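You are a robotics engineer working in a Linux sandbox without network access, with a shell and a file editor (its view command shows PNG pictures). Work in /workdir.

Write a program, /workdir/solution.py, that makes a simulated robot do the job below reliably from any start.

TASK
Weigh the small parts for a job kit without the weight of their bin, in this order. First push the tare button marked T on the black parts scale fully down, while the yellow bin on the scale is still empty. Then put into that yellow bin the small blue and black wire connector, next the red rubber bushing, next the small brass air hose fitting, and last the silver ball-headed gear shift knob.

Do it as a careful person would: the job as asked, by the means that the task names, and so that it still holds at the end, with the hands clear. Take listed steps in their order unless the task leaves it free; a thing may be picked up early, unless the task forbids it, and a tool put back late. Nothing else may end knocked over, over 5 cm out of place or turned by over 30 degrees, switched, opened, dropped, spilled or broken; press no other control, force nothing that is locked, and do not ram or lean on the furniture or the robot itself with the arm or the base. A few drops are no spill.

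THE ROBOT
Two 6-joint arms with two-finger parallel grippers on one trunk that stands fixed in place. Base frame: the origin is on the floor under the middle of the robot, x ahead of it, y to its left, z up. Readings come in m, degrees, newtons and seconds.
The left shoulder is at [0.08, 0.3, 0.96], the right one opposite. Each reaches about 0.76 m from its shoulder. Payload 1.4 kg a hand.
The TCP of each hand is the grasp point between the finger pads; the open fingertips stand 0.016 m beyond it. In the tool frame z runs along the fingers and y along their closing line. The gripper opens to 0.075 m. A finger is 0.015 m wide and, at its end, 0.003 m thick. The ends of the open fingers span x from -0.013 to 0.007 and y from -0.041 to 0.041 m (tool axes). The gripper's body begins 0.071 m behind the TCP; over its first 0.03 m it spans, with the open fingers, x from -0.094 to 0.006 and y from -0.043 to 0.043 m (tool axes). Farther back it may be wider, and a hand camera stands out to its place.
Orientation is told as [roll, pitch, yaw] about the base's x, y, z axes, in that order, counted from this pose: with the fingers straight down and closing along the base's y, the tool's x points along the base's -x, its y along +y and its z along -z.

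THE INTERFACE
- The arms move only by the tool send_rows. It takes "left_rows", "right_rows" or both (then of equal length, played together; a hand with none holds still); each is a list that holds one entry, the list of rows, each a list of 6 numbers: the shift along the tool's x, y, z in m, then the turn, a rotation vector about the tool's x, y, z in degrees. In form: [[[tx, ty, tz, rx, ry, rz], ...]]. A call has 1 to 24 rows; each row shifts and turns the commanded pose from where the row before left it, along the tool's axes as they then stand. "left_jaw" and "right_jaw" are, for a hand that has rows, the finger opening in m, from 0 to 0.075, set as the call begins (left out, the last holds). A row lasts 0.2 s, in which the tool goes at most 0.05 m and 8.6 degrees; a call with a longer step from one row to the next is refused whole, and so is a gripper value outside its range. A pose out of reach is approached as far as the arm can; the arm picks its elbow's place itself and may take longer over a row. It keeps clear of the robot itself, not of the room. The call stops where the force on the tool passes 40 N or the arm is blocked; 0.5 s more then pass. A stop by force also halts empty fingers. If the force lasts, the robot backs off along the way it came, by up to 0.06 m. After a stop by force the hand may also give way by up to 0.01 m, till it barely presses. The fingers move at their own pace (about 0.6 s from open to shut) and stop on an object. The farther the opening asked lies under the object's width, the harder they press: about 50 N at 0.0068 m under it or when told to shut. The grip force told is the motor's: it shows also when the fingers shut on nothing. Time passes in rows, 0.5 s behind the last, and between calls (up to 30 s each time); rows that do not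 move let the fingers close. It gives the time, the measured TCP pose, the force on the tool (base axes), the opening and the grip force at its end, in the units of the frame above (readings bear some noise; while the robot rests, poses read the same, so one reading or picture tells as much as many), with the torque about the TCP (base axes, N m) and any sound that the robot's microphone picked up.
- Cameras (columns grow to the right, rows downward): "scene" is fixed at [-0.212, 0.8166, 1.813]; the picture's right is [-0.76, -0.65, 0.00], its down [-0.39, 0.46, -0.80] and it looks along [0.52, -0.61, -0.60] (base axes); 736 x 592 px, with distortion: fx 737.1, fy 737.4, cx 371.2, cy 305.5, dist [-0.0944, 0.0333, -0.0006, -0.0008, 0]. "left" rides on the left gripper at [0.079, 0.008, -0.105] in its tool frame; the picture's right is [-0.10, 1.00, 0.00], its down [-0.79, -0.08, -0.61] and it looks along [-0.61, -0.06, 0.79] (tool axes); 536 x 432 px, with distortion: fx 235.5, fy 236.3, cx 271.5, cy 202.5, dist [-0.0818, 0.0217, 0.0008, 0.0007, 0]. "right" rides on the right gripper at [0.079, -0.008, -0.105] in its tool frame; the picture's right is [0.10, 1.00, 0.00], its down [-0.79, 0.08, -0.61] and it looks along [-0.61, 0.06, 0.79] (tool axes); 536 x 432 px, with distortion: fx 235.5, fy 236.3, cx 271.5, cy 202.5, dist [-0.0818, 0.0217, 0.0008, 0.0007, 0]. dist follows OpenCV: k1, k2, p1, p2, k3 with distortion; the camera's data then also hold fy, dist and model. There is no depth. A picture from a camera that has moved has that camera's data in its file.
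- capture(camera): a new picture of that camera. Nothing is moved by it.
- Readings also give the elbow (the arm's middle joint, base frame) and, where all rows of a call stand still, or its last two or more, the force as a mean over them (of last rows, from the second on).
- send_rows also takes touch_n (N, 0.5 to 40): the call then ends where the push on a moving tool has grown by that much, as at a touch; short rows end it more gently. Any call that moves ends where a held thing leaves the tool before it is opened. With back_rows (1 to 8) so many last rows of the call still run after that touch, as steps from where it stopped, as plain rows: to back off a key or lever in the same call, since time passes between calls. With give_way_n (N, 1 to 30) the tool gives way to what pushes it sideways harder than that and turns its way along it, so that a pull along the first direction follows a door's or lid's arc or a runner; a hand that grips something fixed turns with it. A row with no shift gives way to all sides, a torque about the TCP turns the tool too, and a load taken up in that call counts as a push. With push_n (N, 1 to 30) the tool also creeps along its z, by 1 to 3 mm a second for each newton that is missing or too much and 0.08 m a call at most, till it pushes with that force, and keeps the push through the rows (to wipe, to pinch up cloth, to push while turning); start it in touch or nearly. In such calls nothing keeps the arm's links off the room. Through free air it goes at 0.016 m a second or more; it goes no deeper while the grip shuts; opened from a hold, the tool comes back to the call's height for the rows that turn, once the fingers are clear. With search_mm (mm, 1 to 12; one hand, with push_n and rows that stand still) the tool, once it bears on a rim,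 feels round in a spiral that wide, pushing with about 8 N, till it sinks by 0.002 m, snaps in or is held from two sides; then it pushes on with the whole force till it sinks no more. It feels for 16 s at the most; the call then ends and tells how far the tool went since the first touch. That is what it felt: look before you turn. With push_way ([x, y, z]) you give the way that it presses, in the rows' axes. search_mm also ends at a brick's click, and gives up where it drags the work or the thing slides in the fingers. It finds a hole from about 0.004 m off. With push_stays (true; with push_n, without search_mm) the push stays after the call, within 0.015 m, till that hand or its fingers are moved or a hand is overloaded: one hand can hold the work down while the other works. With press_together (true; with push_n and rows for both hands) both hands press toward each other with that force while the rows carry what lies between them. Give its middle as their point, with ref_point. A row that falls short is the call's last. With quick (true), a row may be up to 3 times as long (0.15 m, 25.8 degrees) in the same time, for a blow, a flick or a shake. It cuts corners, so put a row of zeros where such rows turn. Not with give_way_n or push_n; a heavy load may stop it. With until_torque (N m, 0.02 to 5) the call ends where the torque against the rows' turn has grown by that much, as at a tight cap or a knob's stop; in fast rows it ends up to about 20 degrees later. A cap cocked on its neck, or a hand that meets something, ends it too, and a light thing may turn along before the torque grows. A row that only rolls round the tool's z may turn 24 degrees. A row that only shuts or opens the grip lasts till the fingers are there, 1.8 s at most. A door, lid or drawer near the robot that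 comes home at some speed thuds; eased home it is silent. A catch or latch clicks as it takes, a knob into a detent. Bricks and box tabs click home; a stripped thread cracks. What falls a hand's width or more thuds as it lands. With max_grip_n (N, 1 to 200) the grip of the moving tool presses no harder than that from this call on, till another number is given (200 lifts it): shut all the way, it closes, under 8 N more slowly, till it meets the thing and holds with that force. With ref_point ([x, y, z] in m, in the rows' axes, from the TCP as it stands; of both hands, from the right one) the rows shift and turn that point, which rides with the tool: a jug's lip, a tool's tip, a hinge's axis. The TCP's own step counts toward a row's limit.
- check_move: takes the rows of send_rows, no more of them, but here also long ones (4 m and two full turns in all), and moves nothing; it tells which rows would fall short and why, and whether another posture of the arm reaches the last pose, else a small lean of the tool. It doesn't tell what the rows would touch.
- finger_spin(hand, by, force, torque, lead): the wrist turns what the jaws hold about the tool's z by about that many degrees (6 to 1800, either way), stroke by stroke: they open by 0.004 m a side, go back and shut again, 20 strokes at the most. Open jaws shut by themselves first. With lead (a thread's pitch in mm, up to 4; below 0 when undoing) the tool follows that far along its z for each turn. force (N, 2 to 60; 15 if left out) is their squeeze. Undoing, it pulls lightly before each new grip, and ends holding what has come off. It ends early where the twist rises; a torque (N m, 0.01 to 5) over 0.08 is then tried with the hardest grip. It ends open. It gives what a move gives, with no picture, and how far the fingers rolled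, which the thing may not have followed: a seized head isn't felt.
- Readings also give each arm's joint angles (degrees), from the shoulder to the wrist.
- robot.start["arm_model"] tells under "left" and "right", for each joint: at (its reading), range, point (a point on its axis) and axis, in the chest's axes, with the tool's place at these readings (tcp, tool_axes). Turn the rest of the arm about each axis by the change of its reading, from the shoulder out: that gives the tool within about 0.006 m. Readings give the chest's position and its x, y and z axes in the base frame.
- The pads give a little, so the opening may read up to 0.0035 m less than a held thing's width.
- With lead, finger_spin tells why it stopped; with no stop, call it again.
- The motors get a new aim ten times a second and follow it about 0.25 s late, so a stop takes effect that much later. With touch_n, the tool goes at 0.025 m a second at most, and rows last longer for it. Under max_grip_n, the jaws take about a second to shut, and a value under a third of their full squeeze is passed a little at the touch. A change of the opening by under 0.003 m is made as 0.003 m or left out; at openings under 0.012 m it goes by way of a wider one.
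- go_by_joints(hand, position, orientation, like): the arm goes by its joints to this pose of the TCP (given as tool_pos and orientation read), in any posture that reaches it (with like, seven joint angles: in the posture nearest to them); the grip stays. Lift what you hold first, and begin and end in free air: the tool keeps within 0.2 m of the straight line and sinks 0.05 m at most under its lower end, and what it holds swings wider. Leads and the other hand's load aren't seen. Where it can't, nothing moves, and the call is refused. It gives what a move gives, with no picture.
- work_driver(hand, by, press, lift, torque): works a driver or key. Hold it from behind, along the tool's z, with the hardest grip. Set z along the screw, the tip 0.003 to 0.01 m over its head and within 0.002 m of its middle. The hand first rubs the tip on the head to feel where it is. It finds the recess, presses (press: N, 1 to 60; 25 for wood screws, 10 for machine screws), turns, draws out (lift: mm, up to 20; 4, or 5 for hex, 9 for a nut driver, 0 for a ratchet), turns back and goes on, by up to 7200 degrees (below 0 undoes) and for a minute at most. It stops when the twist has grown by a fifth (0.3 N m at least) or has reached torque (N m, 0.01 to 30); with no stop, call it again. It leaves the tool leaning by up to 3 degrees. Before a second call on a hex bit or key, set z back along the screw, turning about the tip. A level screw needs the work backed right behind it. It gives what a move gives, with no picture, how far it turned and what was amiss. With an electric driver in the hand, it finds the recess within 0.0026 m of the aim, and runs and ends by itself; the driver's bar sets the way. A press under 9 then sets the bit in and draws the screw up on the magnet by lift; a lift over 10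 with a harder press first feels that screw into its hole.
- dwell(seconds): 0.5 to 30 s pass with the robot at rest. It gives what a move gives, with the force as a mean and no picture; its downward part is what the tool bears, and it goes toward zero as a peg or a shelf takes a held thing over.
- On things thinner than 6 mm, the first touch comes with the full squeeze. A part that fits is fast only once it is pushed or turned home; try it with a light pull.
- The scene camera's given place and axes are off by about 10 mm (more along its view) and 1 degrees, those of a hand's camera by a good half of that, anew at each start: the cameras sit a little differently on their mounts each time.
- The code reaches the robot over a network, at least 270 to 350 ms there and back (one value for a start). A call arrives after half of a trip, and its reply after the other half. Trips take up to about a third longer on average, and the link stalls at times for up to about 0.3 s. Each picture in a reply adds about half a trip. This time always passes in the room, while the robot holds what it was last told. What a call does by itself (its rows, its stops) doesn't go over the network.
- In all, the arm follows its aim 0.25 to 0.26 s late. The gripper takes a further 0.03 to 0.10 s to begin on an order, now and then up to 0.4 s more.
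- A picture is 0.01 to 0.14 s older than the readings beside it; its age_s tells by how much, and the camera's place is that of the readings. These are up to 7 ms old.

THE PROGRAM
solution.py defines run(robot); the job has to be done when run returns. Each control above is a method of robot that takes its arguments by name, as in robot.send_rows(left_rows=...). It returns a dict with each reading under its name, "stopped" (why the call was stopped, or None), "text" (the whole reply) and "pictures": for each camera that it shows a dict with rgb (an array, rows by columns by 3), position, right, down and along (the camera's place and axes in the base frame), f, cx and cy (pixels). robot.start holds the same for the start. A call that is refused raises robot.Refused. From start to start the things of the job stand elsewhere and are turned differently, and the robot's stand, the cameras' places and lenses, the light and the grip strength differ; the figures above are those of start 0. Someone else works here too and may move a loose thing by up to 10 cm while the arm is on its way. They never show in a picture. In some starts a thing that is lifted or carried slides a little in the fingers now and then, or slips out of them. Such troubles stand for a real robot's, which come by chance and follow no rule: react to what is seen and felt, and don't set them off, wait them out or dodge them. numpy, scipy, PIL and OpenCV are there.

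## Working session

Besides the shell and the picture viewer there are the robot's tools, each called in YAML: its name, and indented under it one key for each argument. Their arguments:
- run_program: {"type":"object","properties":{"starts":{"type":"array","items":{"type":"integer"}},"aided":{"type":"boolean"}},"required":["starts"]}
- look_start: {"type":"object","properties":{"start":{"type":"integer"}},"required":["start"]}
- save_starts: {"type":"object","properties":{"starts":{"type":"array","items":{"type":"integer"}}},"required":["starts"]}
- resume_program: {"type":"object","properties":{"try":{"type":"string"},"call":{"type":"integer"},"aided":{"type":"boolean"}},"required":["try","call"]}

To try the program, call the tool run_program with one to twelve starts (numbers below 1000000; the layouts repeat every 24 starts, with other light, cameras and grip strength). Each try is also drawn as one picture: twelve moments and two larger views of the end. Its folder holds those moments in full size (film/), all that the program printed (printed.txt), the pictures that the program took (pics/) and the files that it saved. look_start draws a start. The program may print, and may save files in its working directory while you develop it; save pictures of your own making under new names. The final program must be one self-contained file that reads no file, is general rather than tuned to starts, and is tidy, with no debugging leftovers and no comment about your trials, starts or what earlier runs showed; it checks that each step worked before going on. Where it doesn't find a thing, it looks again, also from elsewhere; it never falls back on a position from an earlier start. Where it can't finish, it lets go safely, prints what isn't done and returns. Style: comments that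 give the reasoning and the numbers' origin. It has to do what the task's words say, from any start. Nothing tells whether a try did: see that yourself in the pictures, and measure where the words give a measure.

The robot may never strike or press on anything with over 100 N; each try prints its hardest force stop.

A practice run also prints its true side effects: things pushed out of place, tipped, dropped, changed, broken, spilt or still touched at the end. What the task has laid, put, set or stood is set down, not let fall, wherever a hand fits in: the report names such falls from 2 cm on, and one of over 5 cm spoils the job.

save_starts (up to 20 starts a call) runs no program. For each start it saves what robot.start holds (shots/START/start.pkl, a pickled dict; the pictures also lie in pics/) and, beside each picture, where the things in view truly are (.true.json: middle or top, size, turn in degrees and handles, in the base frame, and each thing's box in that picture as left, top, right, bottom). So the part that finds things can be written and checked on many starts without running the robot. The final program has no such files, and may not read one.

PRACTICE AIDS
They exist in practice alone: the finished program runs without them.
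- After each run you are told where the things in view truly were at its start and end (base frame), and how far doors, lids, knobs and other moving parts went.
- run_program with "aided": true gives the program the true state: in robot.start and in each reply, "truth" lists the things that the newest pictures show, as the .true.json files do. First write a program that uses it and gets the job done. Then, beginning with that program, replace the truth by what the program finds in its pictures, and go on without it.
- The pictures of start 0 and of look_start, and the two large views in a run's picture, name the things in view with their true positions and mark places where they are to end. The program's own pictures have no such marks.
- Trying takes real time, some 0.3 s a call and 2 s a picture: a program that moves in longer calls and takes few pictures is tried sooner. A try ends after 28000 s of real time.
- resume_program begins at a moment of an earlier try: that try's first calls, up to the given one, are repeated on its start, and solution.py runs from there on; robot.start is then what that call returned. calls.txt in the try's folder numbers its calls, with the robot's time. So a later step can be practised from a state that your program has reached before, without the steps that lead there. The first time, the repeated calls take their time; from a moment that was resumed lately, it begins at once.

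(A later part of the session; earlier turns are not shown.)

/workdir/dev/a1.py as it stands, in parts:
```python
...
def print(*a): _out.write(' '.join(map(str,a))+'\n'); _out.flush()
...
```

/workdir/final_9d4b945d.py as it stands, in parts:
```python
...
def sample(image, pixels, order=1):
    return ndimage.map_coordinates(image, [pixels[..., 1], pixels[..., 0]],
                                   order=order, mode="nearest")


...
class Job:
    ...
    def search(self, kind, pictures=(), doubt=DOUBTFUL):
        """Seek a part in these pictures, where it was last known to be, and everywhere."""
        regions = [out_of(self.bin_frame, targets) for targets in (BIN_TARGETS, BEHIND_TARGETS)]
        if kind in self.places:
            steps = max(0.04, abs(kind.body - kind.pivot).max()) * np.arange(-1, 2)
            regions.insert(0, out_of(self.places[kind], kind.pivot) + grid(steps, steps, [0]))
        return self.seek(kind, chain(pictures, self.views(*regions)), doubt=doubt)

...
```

resume_program:
  try: "039_start565962"
  call: 108
  aided: true

```text
start 565962: the program ran to its end; ended at 278 s after 2 calls; force stops 0; side effects: shift knob is still touched; picture: runs/047_start565962/film.png
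truly, at the start (base frame, m): parts scale tare button middle [0.444, -0.065, 0.949], slid to -0.0 (shut 0.0, open 0.002); wire connector middle [0.497, -0.236, 0.947], turned 82.0 degrees; parts bin middle [0.548, -0.01, 0.986], turned 180.0 degrees; sway bar bushing middle [0.578, -0.184, 0.943], turned 180.0 degrees; air fitting middle [0.587, 0.283, 0.949], turned -45.0 degrees; shift knob middle [0.585, 0.131, 0.947], turned 102.0 degrees; wheel cleaner bottle middle [0.527, 0.463, 1.042], turned -120.0 degrees; onboard air compressor middle [0.62, -0.362, 0.984], turned -170.0 degrees; parts scale middle [0.53, -0.01, 0.939], turned -90.0 degrees; race number card middle [0.603, -0.042, 0.93], its own corners [[0.489, -0.094, 0.931], [0.685, -0.136, 0.93], [0.716, 0.01, 0.93], [0.521, 0.052, 0.93]], 100% lying open; sunglasses middle [0.695, -0.21, 0.95], turned -180.0 degrees; bench grinder switch middle [0.709, 0.265, 0.961], turned to -0.0 degrees (shut 0.0, open 50.0); shop vacuum switch middle [0.532, -0.025, 0.677], turned to -0.0 degrees (shut 0.0, open 50.0); vacuum floor nozzle middle [0.644, 0.168, 0.673], turned -90.0 degrees
truly, at the end (base frame, m): parts scale tare button middle [0.444, -0.065, 0.949], slid to -0.0 (shut 0.0, open 0.002); wire connector middle [0.557, -0.06, 0.968], turned 98.0 degrees; parts bin middle [0.548, -0.011, 0.985], turned 180.0 degrees; sway bar bushing middle [0.567, -0.004, 0.964], turned -160.0 degrees; air fitting middle [0.539, -0.003, 0.969], turned -59.0 degrees; shift knob middle [0.576, 0.134, 1.013], turned 102.0 degrees; parts scale middle [0.53, -0.01, 0.939], turned -90.0 degrees; race number card middle [0.603, -0.042, 0.93], its own corners [[0.489, -0.094, 0.931], [0.685, -0.136, 0.93], [0.716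, 0.01, 0.93], [0.521, 0.052, 0.93]], 100% lying open; bench grinder switch middle [0.709, 0.265, 0.961], turned to -0.0 degrees (shut 0.0, open 50.0); code reader middle [0.754, 0.024, 0.94], turned -100.0 degrees; bench grinder stone middle [0.795, 0.13, 1.045], turned to 0.0 degrees (shut 0.0, open 360.0); onboard air compressor middle [0.62, -0.362, 0.984], turned -170.0 degrees; microfiber rag middle [0.834, -0.015, 1.134], its own corners [[0.883, -0.006, 1.088], [0.788, -0.01, 1.089], [0.789, -0.018, 1.076], [0.883, -0.016, 1.078]], 15% lying open; sunglasses middle [0.695, -0.21, 0.95], turned -180.0 degrees; wheel cleaner bottle middle [0.527, 0.463, 1.042], turned -120.0 degrees; bench grinder wire wheel middle [0.795, 0.4, 1.045], turned to 0.0 degrees (shut 0.0, open 360.0)
truly, parts that move: parts scale tare button slides from 0 (shut) to 2 (open) mm: -0 at the start, -0 to -0 on the way, -0 at the end; bench grinder switch turns from 0 (shut) to 50 (open) degrees: -0 at the start, -0 to -0 on the way, -0 at the end; shop vacuum switch turns from 0 (shut) to 50 (open) degrees: -0 at the start, -0 to -0 on the way, -0 at the end; bench grinder stone turns from 0 (shut) to 360 (open) degrees: 0 at the start, 0 to 0 on the way, 0 at the end; bench grinder wire wheel turns from 0 (shut) to 360 (open) degrees: 0 at the start, 0 to 0 on the way, 0 at the end
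{'stopped': None, 'left_tool_pos': [0.5799, 0.1149, 1.0233], 'left_orientation': [18.6, -60.5, -54.8], 'left_ft_force': [-0.1, -0.1, -0.2], 'left_mean force': [0.14, -0.36, -0.33], 'left_wrist_torque': [-0.03, -0.04, 0.0], 'left_width': 0.0331, 'left_finger_force': 30.0, 'left_joint angles': [16.5, 20.5, 0.0, 90.5, 7.9, 74.9, -18.5], 'left_elbow': [0.1679, 0.268, 1.2071]}
clock: 276.6
left_tool_pos: [0.5799, 0.1149, 1.0233]
left_orientation: [18.6, -60.5, -54.8]
left_ft_force: [-0.1, -0.1, -0.2]
left_mean force: [0.14, -0.36, -0.33]
left_wrist_torque: [-0.03, -0.04, 0.0]
left_width: 0.0331
left_finger_force: 30.0
left_joint angles: [16.5, 20.5, 0.0, 90.5, 7.9, 74.9, 
[('parts bin', [0.548, -0.011, 0.985], 0), ('shift knob', [0.576, 0.134, 1.013], 6)]
```

resume_program:
  try: "039_start698792"
  call: 115
  aided: true

```text
start 698792: the program ran to its end; ended at 301 s after 2 calls; force stops 0; side effects: sway bar bushing was let fall 2 cm into its place; picture: runs/048_start698792/film.png
truly, at the start (base frame, m): parts scale tare button middle [0.544, -0.015, 0.949], slid to -0.0 (shut 0.0, open 0.002); wire connector middle [0.555, -0.191, 0.947], turned 172.0 degrees; parts bin middle [0.648, 0.04, 0.986], turned 180.0 degrees; sway bar bushing middle [0.657, -0.19, 0.943], turned -54.0 degrees; air fitting middle [0.652, 0.342, 0.949], turned 43.0 degrees; shift knob middle [0.638, 0.183, 0.947], turned 46.0 degrees; onboard air compressor middle [0.72, -0.312, 0.984], turned -170.0 degrees; wheel cleaner bottle middle [0.627, 0.513, 1.042], turned -120.0 degrees; parts scale middle [0.63, 0.04, 0.939], turned -90.0 degrees; vacuum floor nozzle middle [0.744, 0.218, 0.673], turned -90.0 degrees; shop vacuum switch middle [0.632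, 0.025, 0.677], turned to -0.0 degrees (shut 0.0, open 50.0); bench grinder switch middle [0.809, 0.315, 0.961], turned to -0.0 degrees (shut 0.0, open 50.0); race number card middle [0.703, 0.008, 0.93], its own corners [[0.589, -0.044, 0.931], [0.785, -0.086, 0.93], [0.816, 0.06, 0.93], [0.621, 0.103, 0.93]], 100% lying open; sunglasses middle [0.795, -0.16, 0.95], turned -180.0 degrees
truly, at the end (base frame, m): parts scale tare button middle [0.544, -0.015, 0.949], slid to -0.0 (shut 0.0, open 0.002); wire connector middle [0.68, 0.037, 0.968], turned 118.0 degrees; parts bin middle [0.65, 0.04, 0.985], turned -180.0 degrees; sway bar bushing middle [0.662, 0.013, 0.971], turned -53.0 degrees; air fitting middle [0.676, 0.073, 0.97], turned -35.0 degrees; shift knob middle [0.631, 0.179, 0.947], turned 42.0 degrees; parts scale middle [0.63, 0.04, 0.939], turned -90.0 degrees; race number card middle [0.703, 0.008, 0.93], its own corners [[0.589, -0.044, 0.931], [0.785, -0.086, 0.93], [0.816, 0.06, 0.93], [0.621, 0.103, 0.93]], 100% lying open; bench grinder switch middle [0.809, 0.315, 0.961], turned to -0.0 degrees (shut 0.0, open 50.0); code reader middle [0.854, 0.074, 0.94], turned -100.0 degrees; bench grinder stone middle [0.895, 0.18, 1.045], turned to 0.0 degrees (shut 0.0, open 360.0); onboard air compressor middle [0.72, -0.312, 0.984], turned -170.0 degrees; wheel cleaner bottle middle [0.627, 0.513, 1.042], turned -120.0 degrees; microfiber rag middle [0.932, 0.035, 1.133], its own corners [[0.979, 0.043, 1.085], [0.885, 0.04, 1.089], [0.89, 0.031, 1.077], [0.983, 0.034, 1.08]], 15% lying open; sunglasses middle [0.795, -0.16, 0.95], turned -180.0 degrees; shop vacuum switch middle [0.632, 0.025, 0.677], turned to -0.0 degrees (shut 0.0, open 50.0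)
truly, parts that move: parts scale tare button slides from 0 (shut) to 2 (open) mm: -0 at the start, -0 to -0 on the way, -0 at the end; shop vacuum switch turns from 0 (shut) to 50 (open) degrees: -0 at the start, -0 to -0 on the way, -0 at the end; bench grinder switch turns from 0 (shut) to 50 (open) degrees: -0 at the start, -0 to -0 on the way, -0 at the end; bench grinder stone turns from 0 (shut) to 360 (open) degrees: 0 at the start, 0 to 0 on the way, 0 at the end
{'stopped': None, 'left_tool_pos': [0.6227, 0.1701, 1.0157], 'left_orientation': [23.6, -43.9, -84.0], 'left_ft_force': [0.5, 0.5, -0.3], 'left_mean force': [0.45, -0.12, 0.25], 'left_wrist_torque': [0.03, 0.01, 0.01], 'left_width': 0.014, 'left_finger_force': 0.0, 'left_joint angles': [7.4, 43.5, 0.0, 46.1, 51.3, 58.4, -55.5], 'left_elbow': [0.2601, 0.274, 1.152]}
clock: 299.6
left_tool_pos: [0.6227, 0.1701, 1.0157]
left_orientation: [23.6, -43.9, -84.0]
left_ft_force: [0.5, 0.5, -0.3]
left_mean force: [0.45, -0.12, 0.25]
left_wrist_torque: [0.03, 0.01, 0.01]
left_width: 0.014
left_finger_force: 0.0
left_joint angles: [7.4, 43.5, 0.0, 46.1, 51.3, 58.4, -55.5]
[('parts bin', [0.65, 0.04, 0.985], 0), ('shift knob', [0.631, 0.179, 0.947], 0)]
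```

```bash
cd /workdir; cp final_9d4b945d.py solution.py; md5sum solution.py
```

```text
9d4b945d6d6e9349240b8e5500d5aef6  solution.py
```

```bash
cd /workdir && md5sum solution.py final_9d4b945d.py && wc -l solution.py && ls runs | tail -20 && ls -d runs/*_start* | sed 's/.*_start//' | sort -n | uniq | tr '\n' ' '
```

```text
9d4b945d6d6e9349240b8e5500d5aef6  solution.py
9d4b945d6d6e9349240b8e5500d5aef6  final_9d4b945d.py
1965 solution.py
039_start565962
039_start600305
039_start613706
039_start686354
039_start698792
039_start752778
039_start92696
039_start952961
039_start980361
040_start128172
040_start565962
040_start698792
041_start565962
042_start565962
043_start698792
044_start565962
045_start698792
046_start698792
047_start565962
048_start698792
0 1 2 3 4 5 6 7 8 9 10 11 12 13 14 15 18 20 21 22 23 25 26 27 29 30 31 32 33 34 35 36 38 40 41 43 48 49 50 51 52 53 54 55 56 57 58 59 60 61 62 63 64 65 66 73 74 75 76 77 80 81 82 88 89 113 24633 43304 48007 48122 56788 78611 80813 83965 90679 91945 92041 92696 96052 115801 121214 128172 147607 175242 180471 183753 200791 200873 201649 229803 231173 232402 242145 245556 249110 250986 266280 291540 300019 300032 301549 303616 304037 355744 359537 360651 361515 363630 380096 390235 394116 404160 420587 426153 455155 471437 473692 503333 505143 540984 551475 559498 565962 566308 575744 587177 600305 613706 616896 636163 637279 641874 647827 680773 686354 691025 697756 698792 703038 715133 734771 740178 752778 753972 762578 768846 783083 814403 836070 850935 882243 882817 886890 887032 912256 915397 952961 963412 973303 980361 980747 
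```

```bash
cd /workdir && sed -n 1,400p solution.py
```

```text
"""Tare the parts scale, then put four small parts into its yellow bin, in order.

The arms are soft and their readings are off by degrees, so nothing is done by
dead reckoning: the bin serves as a landmark for both hand cameras, each part is
matched with a simple model of its shape, and grasps and releases are searched
against a height map so that the hand sets each part down low inside the bin.
Lengths are in metres and in the base frame unless said otherwise.
"""
from collections import namedtuple
from contextlib import suppress
from dataclasses import dataclass
from functools import cached_property, partial
from itertools import chain, product

import cv2
import numpy as np
from scipy import ndimage
from scipy.optimize import least_squares, minimize
from scipy.spatial import ConvexHull
from scipy.spatial.transform import Rotation

# ------------------------------------------------------------------ geometry

# Tool axes with the fingers straight down, from which orientations are told.
FINGERS_DOWN = np.diag([-1.0, 1.0, -1.0])
UP = np.array([0.0, 0.0, 1.0])


def turn(vector):
    """Rotation matrix of a rotation vector in radians."""
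    return cv2.Rodrigues(np.asarray(vector, float))[0]


def turn_vector(matrix):
    return Rotation.from_matrix(matrix).as_rotvec()


def pose(rotation, position):
    result = np.eye(4)
    result[:3, :3], result[:3, 3] = rotation, position
    return result


def flat_pose(x, y, z, yaw):
    return pose(turn([0, 0, yaw]), [x, y, z])


def shifted(frame, shift):
    return pose(frame[:3, :3], frame[:3, 3] + shift)


def nudged(frame, twist):
    """A frame shifted by twist[:3] and turned in place by twist[3:]."""
    return pose(turn(twist[3:]) @ frame[:3, :3], frame[:3, 3] + twist[:3])


def twist_between(start, end):
    return np.r_[end[:3, 3] - start[:3, 3],
                 turn_vector(end[:3, :3] @ start[:3, :3].T)]


def out_of(frame, points):
    """Points given in a frame, expressed in that frame's parent."""
    return np.asarray(points, float) @ frame[:3, :3].T + frame[:3, 3]


def into(frame, points):
    return (np.asarray(points, float) - frame[:3, 3]) @ frame[:3, :3]


def unit(vectors):
    return vectors / (np.linalg.norm(vectors, axis=-1, keepdims=True) + 1e-12)


def grid(*axes):
    return np.stack(np.meshgrid(*axes, indexing="ij"), -1).reshape(-1, len(axes))


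def hand_axes(heading, tilt, roll):
    """Tool axes, from degrees: the fingers lean by tilt from straight down
    toward the compass heading, and the hand is rolled about them."""
    heading, tilt, roll = np.radians([heading, tilt, roll])
    return (turn([0, 0, heading]) @ turn([0, -tilt, 0]) @ FINGERS_DOWN
            @ turn([0, 0, roll]))


class Picture:
    """A picture with its lens; frame is the camera's pose."""

    def __init__(self, data):
        self.rgb = np.ascontiguousarray(data["rgb"], dtype=np.uint8)
        self.size = np.array(self.rgb.shape[1::-1])
        self.focal = np.array([data["f"], data.get("fy", data["f"])])
        self.centre = np.array([data["cx"], data["cy"]])
        self.dist = np.array(data.get("dist", np.zeros(5)), float)
        axes = np.c_[data["right"], data["down"], data["along"]]
        self.frame = pose(Rotation.from_matrix(axes).as_matrix(), data["position"])
        self.hidden = np.zeros(self.rgb.shape[:2], np.uint8)  # by the hand
        self.lacks_bin = False  # whether it should show the bin but does not

    def pixels(self, local):
        """Pixels of points given in the camera's own frame."""
        flat = local[..., :2] / np.maximum(local[..., 2:], 1e-3)
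        x, y = np.moveaxis(np.clip(flat, -3, 3), -1, 0)
        k1, k2, p1, p2, k3 = self.dist
        r2 = x * x + y * y
        radial = 1 + r2 * (k1 + r2 * (k2 + r2 * k3))
        bent = np.stack([x * radial + 2 * p1 * x * y + p2 * (r2 + 2 * x * x),
                         y * radial + 2 * p2 * x * y + p1 * (r2 + 2 * y * y)], -1)
        return bent * self.focal + self.centre

    def project(self, points):
        return self.pixels(into(self.frame, points))

    def rays(self, pixels):
        lens = np.array([[self.focal[0], 0, self.centre[0]],
                         [0, self.focal[1], self.centre[1]], [0, 0, 1]])
        flat = cv2.undistortPoints(np.asarray(pixels, float).reshape(-1, 1, 2),
                                   lens, self.dist)[:, 0]
        return unit(np.c_[flat, np.ones(len(flat))]) @ self.frame[:3, :3].T

    def on_level(self, pixels, height):
        """Where the pixels' rays meet a level plane."""
        rays, eye = self.rays(pixels), self.frame[:3, 3]
        return eye + rays * (height - eye[2]) / np.minimum(rays[:, 2:], -1e-3)

    def shows(self, pixels, border=2):
        inside = np.all((pixels > border) & (pixels < self.size - 1 - border), -1)
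        return inside & (sample(self.hidden, pixels, order=0) == 0)


def white_balance(rgb):
    """The matrix that takes out a camera's colour cast, found from the nearly grey
    pixels of a picture of the floor. Colours below are given for a light in which
    that grey lacks 3 % of blue."""
    pixels = rgb.reshape(-1, 3) + 1.0
    peak = pixels.max(1)
    grey = pixels[(pixels.min(1) > 0.7 * peak) & (peak > 30) & (peak < 240)]
    return np.diag([1, 1, 0.97] / np.median(grey / grey[:, 1:2], 0))


def sample(image, pixels, order=1):
    return ndimage.map_coordinates(image, [pixels[..., 1], pixels[..., 0]],
                                   order=order, mode="nearest")


def find_edges(image, pixels, normals, reach, outermost=False):
    """Offset and size of the steepest fall of an image along each normal. Where
    outermost is set, a fall does not count if the image rises again beyond it."""
    steps = np.arange(-reach - 1, reach + 1.01, 0.25)
    profile = sample(image, pixels[:, None] + steps[:, None] * normals[:, None])
    profile = np.where(np.reshape(outermost, (-1, 1)),
                       np.maximum.accumulate(profile[:, ::-1], 1)[:, ::-1], profile)
    fall = ndimage.gaussian_filter1d(profile[:, :-8] - profile[:, 8:], 2, axis=1)
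    best = fall.argmax(1)
    inner = (best > 0) & (best < fall.shape[1] - 1)
    return steps[4:-4][best], fall.max(1) * inner


def slopes(function, values, step=1e-5):
    """A function's value and its Jacobian (last axis) by finite differences."""
    here = function(values)
    return here, np.stack([(function(values + step * axis) - here) / step
                           for axis in np.eye(len(values))], -1)


def climb(function, start, steps):
    """A local maximum, as (value, place)."""
    fit = minimize(lambda trial: -function(start + trial * steps), np.zeros(len(steps)),
                   method="Nelder-Mead", options={
                       "initial_simplex": np.eye(len(steps) + 1, len(steps), -1),
                       "xatol": 0.1, "fatol": 0.003})
    return -fit.fun, start + fit.x * steps

# ------------------------------------------------------------ the arm's build

class Chain:
    """Closed-form kinematics, with lengths and ranges from the arm model.

    A vertical axis turns a plane that holds three parallel joints; the last two
    axes meet in one point of that plane, the wrist.
    """

    def __init__(self, start, side):
        model, real = start["arm_model"][side], [0, 1, 3, 4, 5, 6]
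        chest = np.array(start["chest position"])
        points = np.array(model["point"])[real] + chest
        axes = unit(np.array(model["axis"])[real])
        tool = pose(np.array(model["tool_axes"]).T, np.array(model["tcp"]) + chest)
        wrist = points[5] + axes[5] * ((points[4] - points[5]) @ axes[5])
        self.root = np.r_[points[0][:2], points[1][2]]
        self.lengths = np.linalg.norm(
            np.diff([self.root, *points[1:4], wrist], axis=0), axis=1)
        self.wrist = into(tool, wrist)
        angles, _, own_axes = self.solve(tool[:3, :3], tool[:3, 3])
        sense = np.sign((own_axes * axes).sum(1))[:, None]
        room = np.array(model["range"])[real] - np.array(model["at"])[real, None]
        self.limits = np.sort(angles[:, None] + sense * room, axis=1)
        # A nearly straight elbow gains no reach and moves in jerks.
        self.limits[2, 0] = 14

    def solve(self, rotation, position):
        """Joint angles (degrees), points and axes for one or many tool poses."""
        offset, upper, fore, link = self.lengths
        wrist = position + rotation @ self.wrist
        outward = unit((wrist - self.root) * [1, 1, 0])
        across = np.cross(UP, outward)
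        shoulder = self.root + offset * outward
        fingers = np.broadcast_to(rotation[..., 2], wrist.shape)
        aside = (fingers * across).sum(-1)
        link_way = unit(fingers - aside[..., None] * across)
        knuckle = wrist - link * link_way

        def lean(way):
            return np.arctan2((way * outward).sum(-1), way[..., 2])

        span = np.linalg.norm(knuckle - shoulder, axis=-1)
        bend = np.arccos(np.clip((span ** 2 - upper ** 2 - fore ** 2)
                                 / (2 * upper * fore), -1, 1))
        raised = lean(knuckle - shoulder) - np.arctan2(
            fore * np.sin(bend), upper + fore * np.cos(bend))
        elbow = shoulder + upper * (np.sin(raised)[..., None] * outward
                                    + np.cos(raised)[..., None] * UP)
        pitch = (lean(link_way) - raised - bend + np.pi) % (2 * np.pi) - np.pi
        hinge = np.cross(across, link_way)
        roll = np.arctan2(-(rotation[..., 1] * hinge).sum(-1),
                          (rotation[..., 0] * hinge).sum(-1))
        angles = [np.arctan2(outward[..., 1], outward[..., 0]), raised, bend,
                  pitch, np.arcsin(aside), roll]
        return (np.degrees(np.stack(angles, -1)),
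                np.stack([shoulder - offset * outward, shoulder, elbow, knuckle,
                          wrist, wrist], -2),
                np.stack([np.cross(outward, across), across, across, across,
                          -hinge, fingers], -2))

    def angles(self, tool):
        return self.solve(tool[:3, :3], tool[:3, 3])[0]

    def forward(self, angles):
        """The tool's pose at these joint angles."""
        swing, raised, bend, pitch, aside, roll = np.radians(angles)
        leans = np.r_[np.pi / 2, np.cumsum([raised, bend, pitch])]
        wrist = [self.lengths @ np.sin(leans), 0, self.lengths @ np.cos(leans)]
        rotation = (turn([0, 0, swing]) @ turn([0, leans[-1], 0])
                    @ turn([-aside, 0, 0]) @ turn([0, 0, roll]))
        return pose(rotation, self.root + turn([0, 0, swing]) @ wrist - rotation @ self.wrist)

    def lifted(self, tool, height):
        """The pose raised by the shoulder alone. The bench is at shoulder height,
        so this goes almost straight up, and it never leaves the arm's reach."""
        angles, points, _ = self.solve(tool[:3, :3], tool[:3, 3])
        angles[1] -= np.degrees(height / np.linalg.norm((tool[:3, 3] - points[1])[:2]))
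        return self.forward(angles)

    def room(self, rotation, position):
        """Degrees left to the nearest joint limit; below 0 is out of reach."""
        angles = self.solve(rotation, position)[0]
        return np.minimum(angles - self.limits[:, 0],
                          self.limits[:, 1] - angles).min(-1)


FULLY_OPEN = 0.075
FINGERTIP = np.array([0.0, 0.0, 0.016])
# Tool x and z of the pad's corner on the camera's side.
PAD_CORNER = np.array([0.005, 0.016])
# Straight stretches of a finger's outline as the hand camera sees it, measured
# in its pictures: (x, distance from the pad, z) in tool axes at both ends, and
# whether the free side lies away from (+1) or toward (-1) the other finger.
FINGER_EDGES = [((0.006, 0.0030, 0.013), (0.006, 0.0066, -0.007), 1),
                ((0.006, 0.0085, -0.015), (0.006, 0.0210, -0.045), 1),
                ((-0.013, 0.0, 0.006), (-0.040, 0.0016, -0.024), -1)]
# Cross sections of the wedge-shaped finger: z, least x, greatest x, thickness.
FINGER_SECTIONS = np.array([[-0.071, -0.080, 0.007, 0.024],
                            [-0.050, -0.064, 0.007, 0.023],
                            [-0.011, -0.028, 0.007, 0.007],
                            [0.010, -0.010, 0.007, 0.0035],
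                            [0.016, -0.005, 0.004, 0.002]])


def finger_points(opening, sign, levels, across=2):
    """Points on both faces of one finger, in tool axes."""
    points = []
    for z in levels:
        low, high, thick = (np.interp(z, FINGER_SECTIONS[:, 0], column)
                            for column in FINGER_SECTIONS.T[1:])
        points.append(grid(np.linspace(low, high, across),
                           sign * (opening / 2 + np.array([0, thick])), [z]))
    return np.concatenate(points)


def hand_silhouette(picture, mount, opening):
    """Mask of the pixels that the hand covers in its own camera."""
    mask = np.zeros_like(picture.hidden)
    pieces = [finger_points(opening, sign, FINGER_SECTIONS[k:k + 2, 0])
              for sign in (-1, 1) for k in range(len(FINGER_SECTIONS) - 1)]
    pieces.append(grid([-0.09, 0.007], [-0.05, 0.05], [-0.056, -0.2]))
    for piece in pieces:
        corners = picture.pixels(into(mount, piece)).round().astype(np.int32)
        cv2.fillConvexPoly(mask, cv2.convexHull(corners), 1)
    return cv2.dilate(mask, np.ones((5, 5), np.uint8))


def finger_outline(picture, mount, opening):
    """Points of FINGER_EDGES, their pixels and normals toward the free side."""
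    points, normals = [], []
    for sign in (-1, 1):
        for first, last, free in FINGER_EDGES:
            line = (np.linspace(first, last, 12) + [0, opening / 2, 0]) * [1, sign, 1]
            along = np.gradient(picture.pixels(into(mount, line)), axis=0)
            normal = unit(along[:, ::-1] * [1, -1])
            points.append(line)
            normals.append(normal * np.sign(normal[:, :1]) * sign * free)
    points = np.concatenate(points)
    return points, picture.pixels(into(mount, points)), np.concatenate(normals)


def fit_mount(told, shots):
    """The camera's true pose in the tool frame, from (picture, opening) pairs
    that show the dark fingers before something brighter. Also gives the share of
    the outline that was found."""
    darkness = [-picture.rgb.max(2).astype(np.float32) for picture, _ in shots]
    # The mount is off by about 6 mm, so three times that is searched.
    shifts = grid(*[np.arange(-0.018, 0.0181, 0.002)] * 3)
    score = 0
    for (picture, opening), dark in zip(shots, darkness):
        points, _, normals = finger_outline(picture, told, opening)
        pixels = picture.pixels(into(told, points - shifts[:, None]))
        step = sample(dark, pixels - 3 * normals) - sample(dark, pixels + 3 * normals)
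        score = score + np.clip(step, -40, 40).mean(1)
    twist = np.r_[shifts[score.argmax()], 0, 0, 0]
    spread = np.array([0.006] * 3 + [0.007] * 3)
    for reach in (6, 3, 2):
        found = []
        for (picture, opening), dark in zip(shots, darkness):
            points, pixels, normals = finger_outline(picture, nudged(told, twist), opening)
            offset, fall = find_edges(dark, pixels, normals, reach)
            sure = fall > 15
            found.append((picture, points[sure], normals[sure],
                          (pixels + offset[:, None] * normals)[sure]))

        def misses(trial, found=found):
            mount = nudged(told, trial)
            return np.concatenate(
                [((picture.pixels(into(mount, points)) - seen) * normals).sum(1)
                 for picture, points, normals, seen in found] + [0.4 * trial / spread])

        fit = least_squares(misses, twist, loss="cauchy", f_scale=reach / 4, x_scale=spread)
        twist = fit.x
    share = (np.abs(fit.fun[:-6]) < 1).sum() / (len(points) * len(shots))
    return nudged(told, twist), share

# ------------------------------------------------- the bin, used as a landmark

# The bin's frame lies in the middle of its underside, with +y toward the front,
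# which is half as high as the other walls; the side walls slope down to it.
BIN_HALF_WIDTH, BIN_HALF_LENGTH, BIN_HEIGHT = 0.0525, 0.09, 0.075
BIN_WALL, BIN_FRONT_HEIGHT, BIN_SLOPE_START = 0.003, 0.0375, 0.054
BIN_CORNERS = np.array([
    [x, y, z] for x in (-BIN_HALF_WIDTH, BIN_HALF_WIDTH) for y, z in [
        (-BIN_HALF_LENGTH, 0), (BIN_HALF_LENGTH, 0), (BIN_HALF_LENGTH, BIN_FRONT_HEIGHT),
        (BIN_SLOPE_START, BIN_HEIGHT), (-BIN_HALF_LENGTH, BIN_HEIGHT)]])
# Heights of the bench and of the scale's plate. Each hand measures its own
# height against the bin, so an error of a centimetre or two here cancels.
BENCH = 0.93
PLATE = BENCH + 0.018
# The scale's plate in the bin's frame, and the floor of the bin.
SCALE_X, SCALE_Y = (-0.128, 0.092), (-0.085, 0.085)
BIN_FLOOR = PLATE + BIN_WALL


def rim_height(y):
    return np.interp(y, [BIN_SLOPE_START, BIN_HALF_LENGTH], [BIN_HEIGHT, BIN_FRONT_HEIGHT])


def behind_bin(bin_frame, eyes, points, short=0.0):
    """Whether a wall of the bin stands between the eyes and the points; a wall
    within short of a point does not count."""
    eyes, points = into(bin_frame, eyes), into(bin_frame, points)
    points = points + short * unit(eyes - points)
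    blocked = False
    half = [BIN_HALF_WIDTH, BIN_HALF_LENGTH]
    for axis, sign in product((0, 1), (-1, 1)):
        share = (sign * half[axis] - eyes[..., axis]) / ((points - eyes)[..., axis] + 1e-9)
        meet = eyes + share[..., None] * (points - eyes)
        blocked = blocked | ((share > 0) & (share < 1) & (abs(meet[..., 1 - axis]) < half[1 - axis])
                             & (meet[..., 2] < rim_height(meet[..., 1])))
    return blocked


def yellowness(rgb):
    """High on the bin; low on the mat, and on wood and paper, which hold blue."""
    red, green, blue = np.moveaxis(rgb.astype(np.float32), -1, 0)
    return np.minimum(red, 1.2 * green) - blue


def yellow_mask(rgb):
    hue, saturation, value = cv2.split(cv2.cvtColor(rgb, cv2.COLOR_RGB2HSV))
    return (hue >= 18) & (hue <= 33) & (saturation > 160) & (value > 70)
```

```bash
cd /workdir && python3 -c "
import glob,random,re
used={int(re.search(r'start(\d+)',p).group(1)) for p in glob.glob('runs/*_start*')}
random.seed()
out=[]
for lay in random.sample(range(24),12):
    while True:
        s=random.randrange(1000,41000)*24+lay
        if s not in used: break
    out.append(s)
print(out,[s%24 for s in out])
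"; cat dev/disp2.py; cat dev/strip.py
```

```text
[409089, 35185, 871422, 120924, 40508, 124490, 614197, 586424, 760699, 71272, 200890, 915741] [9, 1, 6, 12, 20, 2, 13, 8, 19, 16, 10, 21]
"""display after taring (9th hand picture) and in the last picture, from a pure run: disp2.py RUNNO"""
import sys,glob,json,os,re,cv2,numpy as np
sys.path.insert(0,'/workdir'); import solution as S
rows=[]
for d in sorted(glob.glob('/workdir/runs/%s_*'%sys.argv[1])):
    P=[p for p in sorted(glob.glob(d+'/pics/*.png')) if not os.path.basename(p).startswith('000')]
    out=[]
    for p in (P[9],P[-1]):
        im=cv2.imread(p); j=json.load(open(p[:-3]+'json'))
        # view turned so that the base's x points up
        a=np.degrees(np.arctan2(j['right'][0],-j['down'][0]))
        M=cv2.getRotationMatrix2D((268,216),a,.6); M[:,2]+=[160-268,150-216]
        out.append(cv2.warpAffine(im,M,(320,300),flags=cv2.INTER_AREA))
    t=np.hstack(out); cv2.putText(t,os.path.basename(d),(2,14),0,.5,(0,255,0)); rows.append(t)
while len(rows)%3: rows.append(rows[0]*0)
cv2.imwrite('/workdir/pics/a.png',np.vstack([np.hstack(rows[i:i+3]) for i in range(0,len(rows),3)]))
import sys,glob,json,os,cv2,numpy as np
d,first=sys.argv[1],int(sys.argv[2]); last=int(sys.argv[3]) if len(sys.argv)>3 else 99
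P=[p for p in sorted(glob.glob('/workdir/runs/'+d+'/pics/*.png')) if not os.path.basename(p).startswith('000')][first:last]
T=[]
for p in P:
    im=cv2.imread(p); j=json.load(open(p[:-3]+'json'))
    t=cv2.resize(im[::-1,::-1],None,fx=.58,fy=.58,interpolation=cv2.INTER_AREA)
    cv2.putText(t,os.path.basename(p)[:-4],(2,14),0,.5,(0,255,0)); T.append(t)
while len(T)%6: T.append(T[0]*0)
cv2.imwrite(sys.argv[4] if len(sys.argv)>4 else '/workdir/pics/a.png',np.vstack([np.hstack(T[i:i+6]) for i in range(0,len(T),6)]))
```

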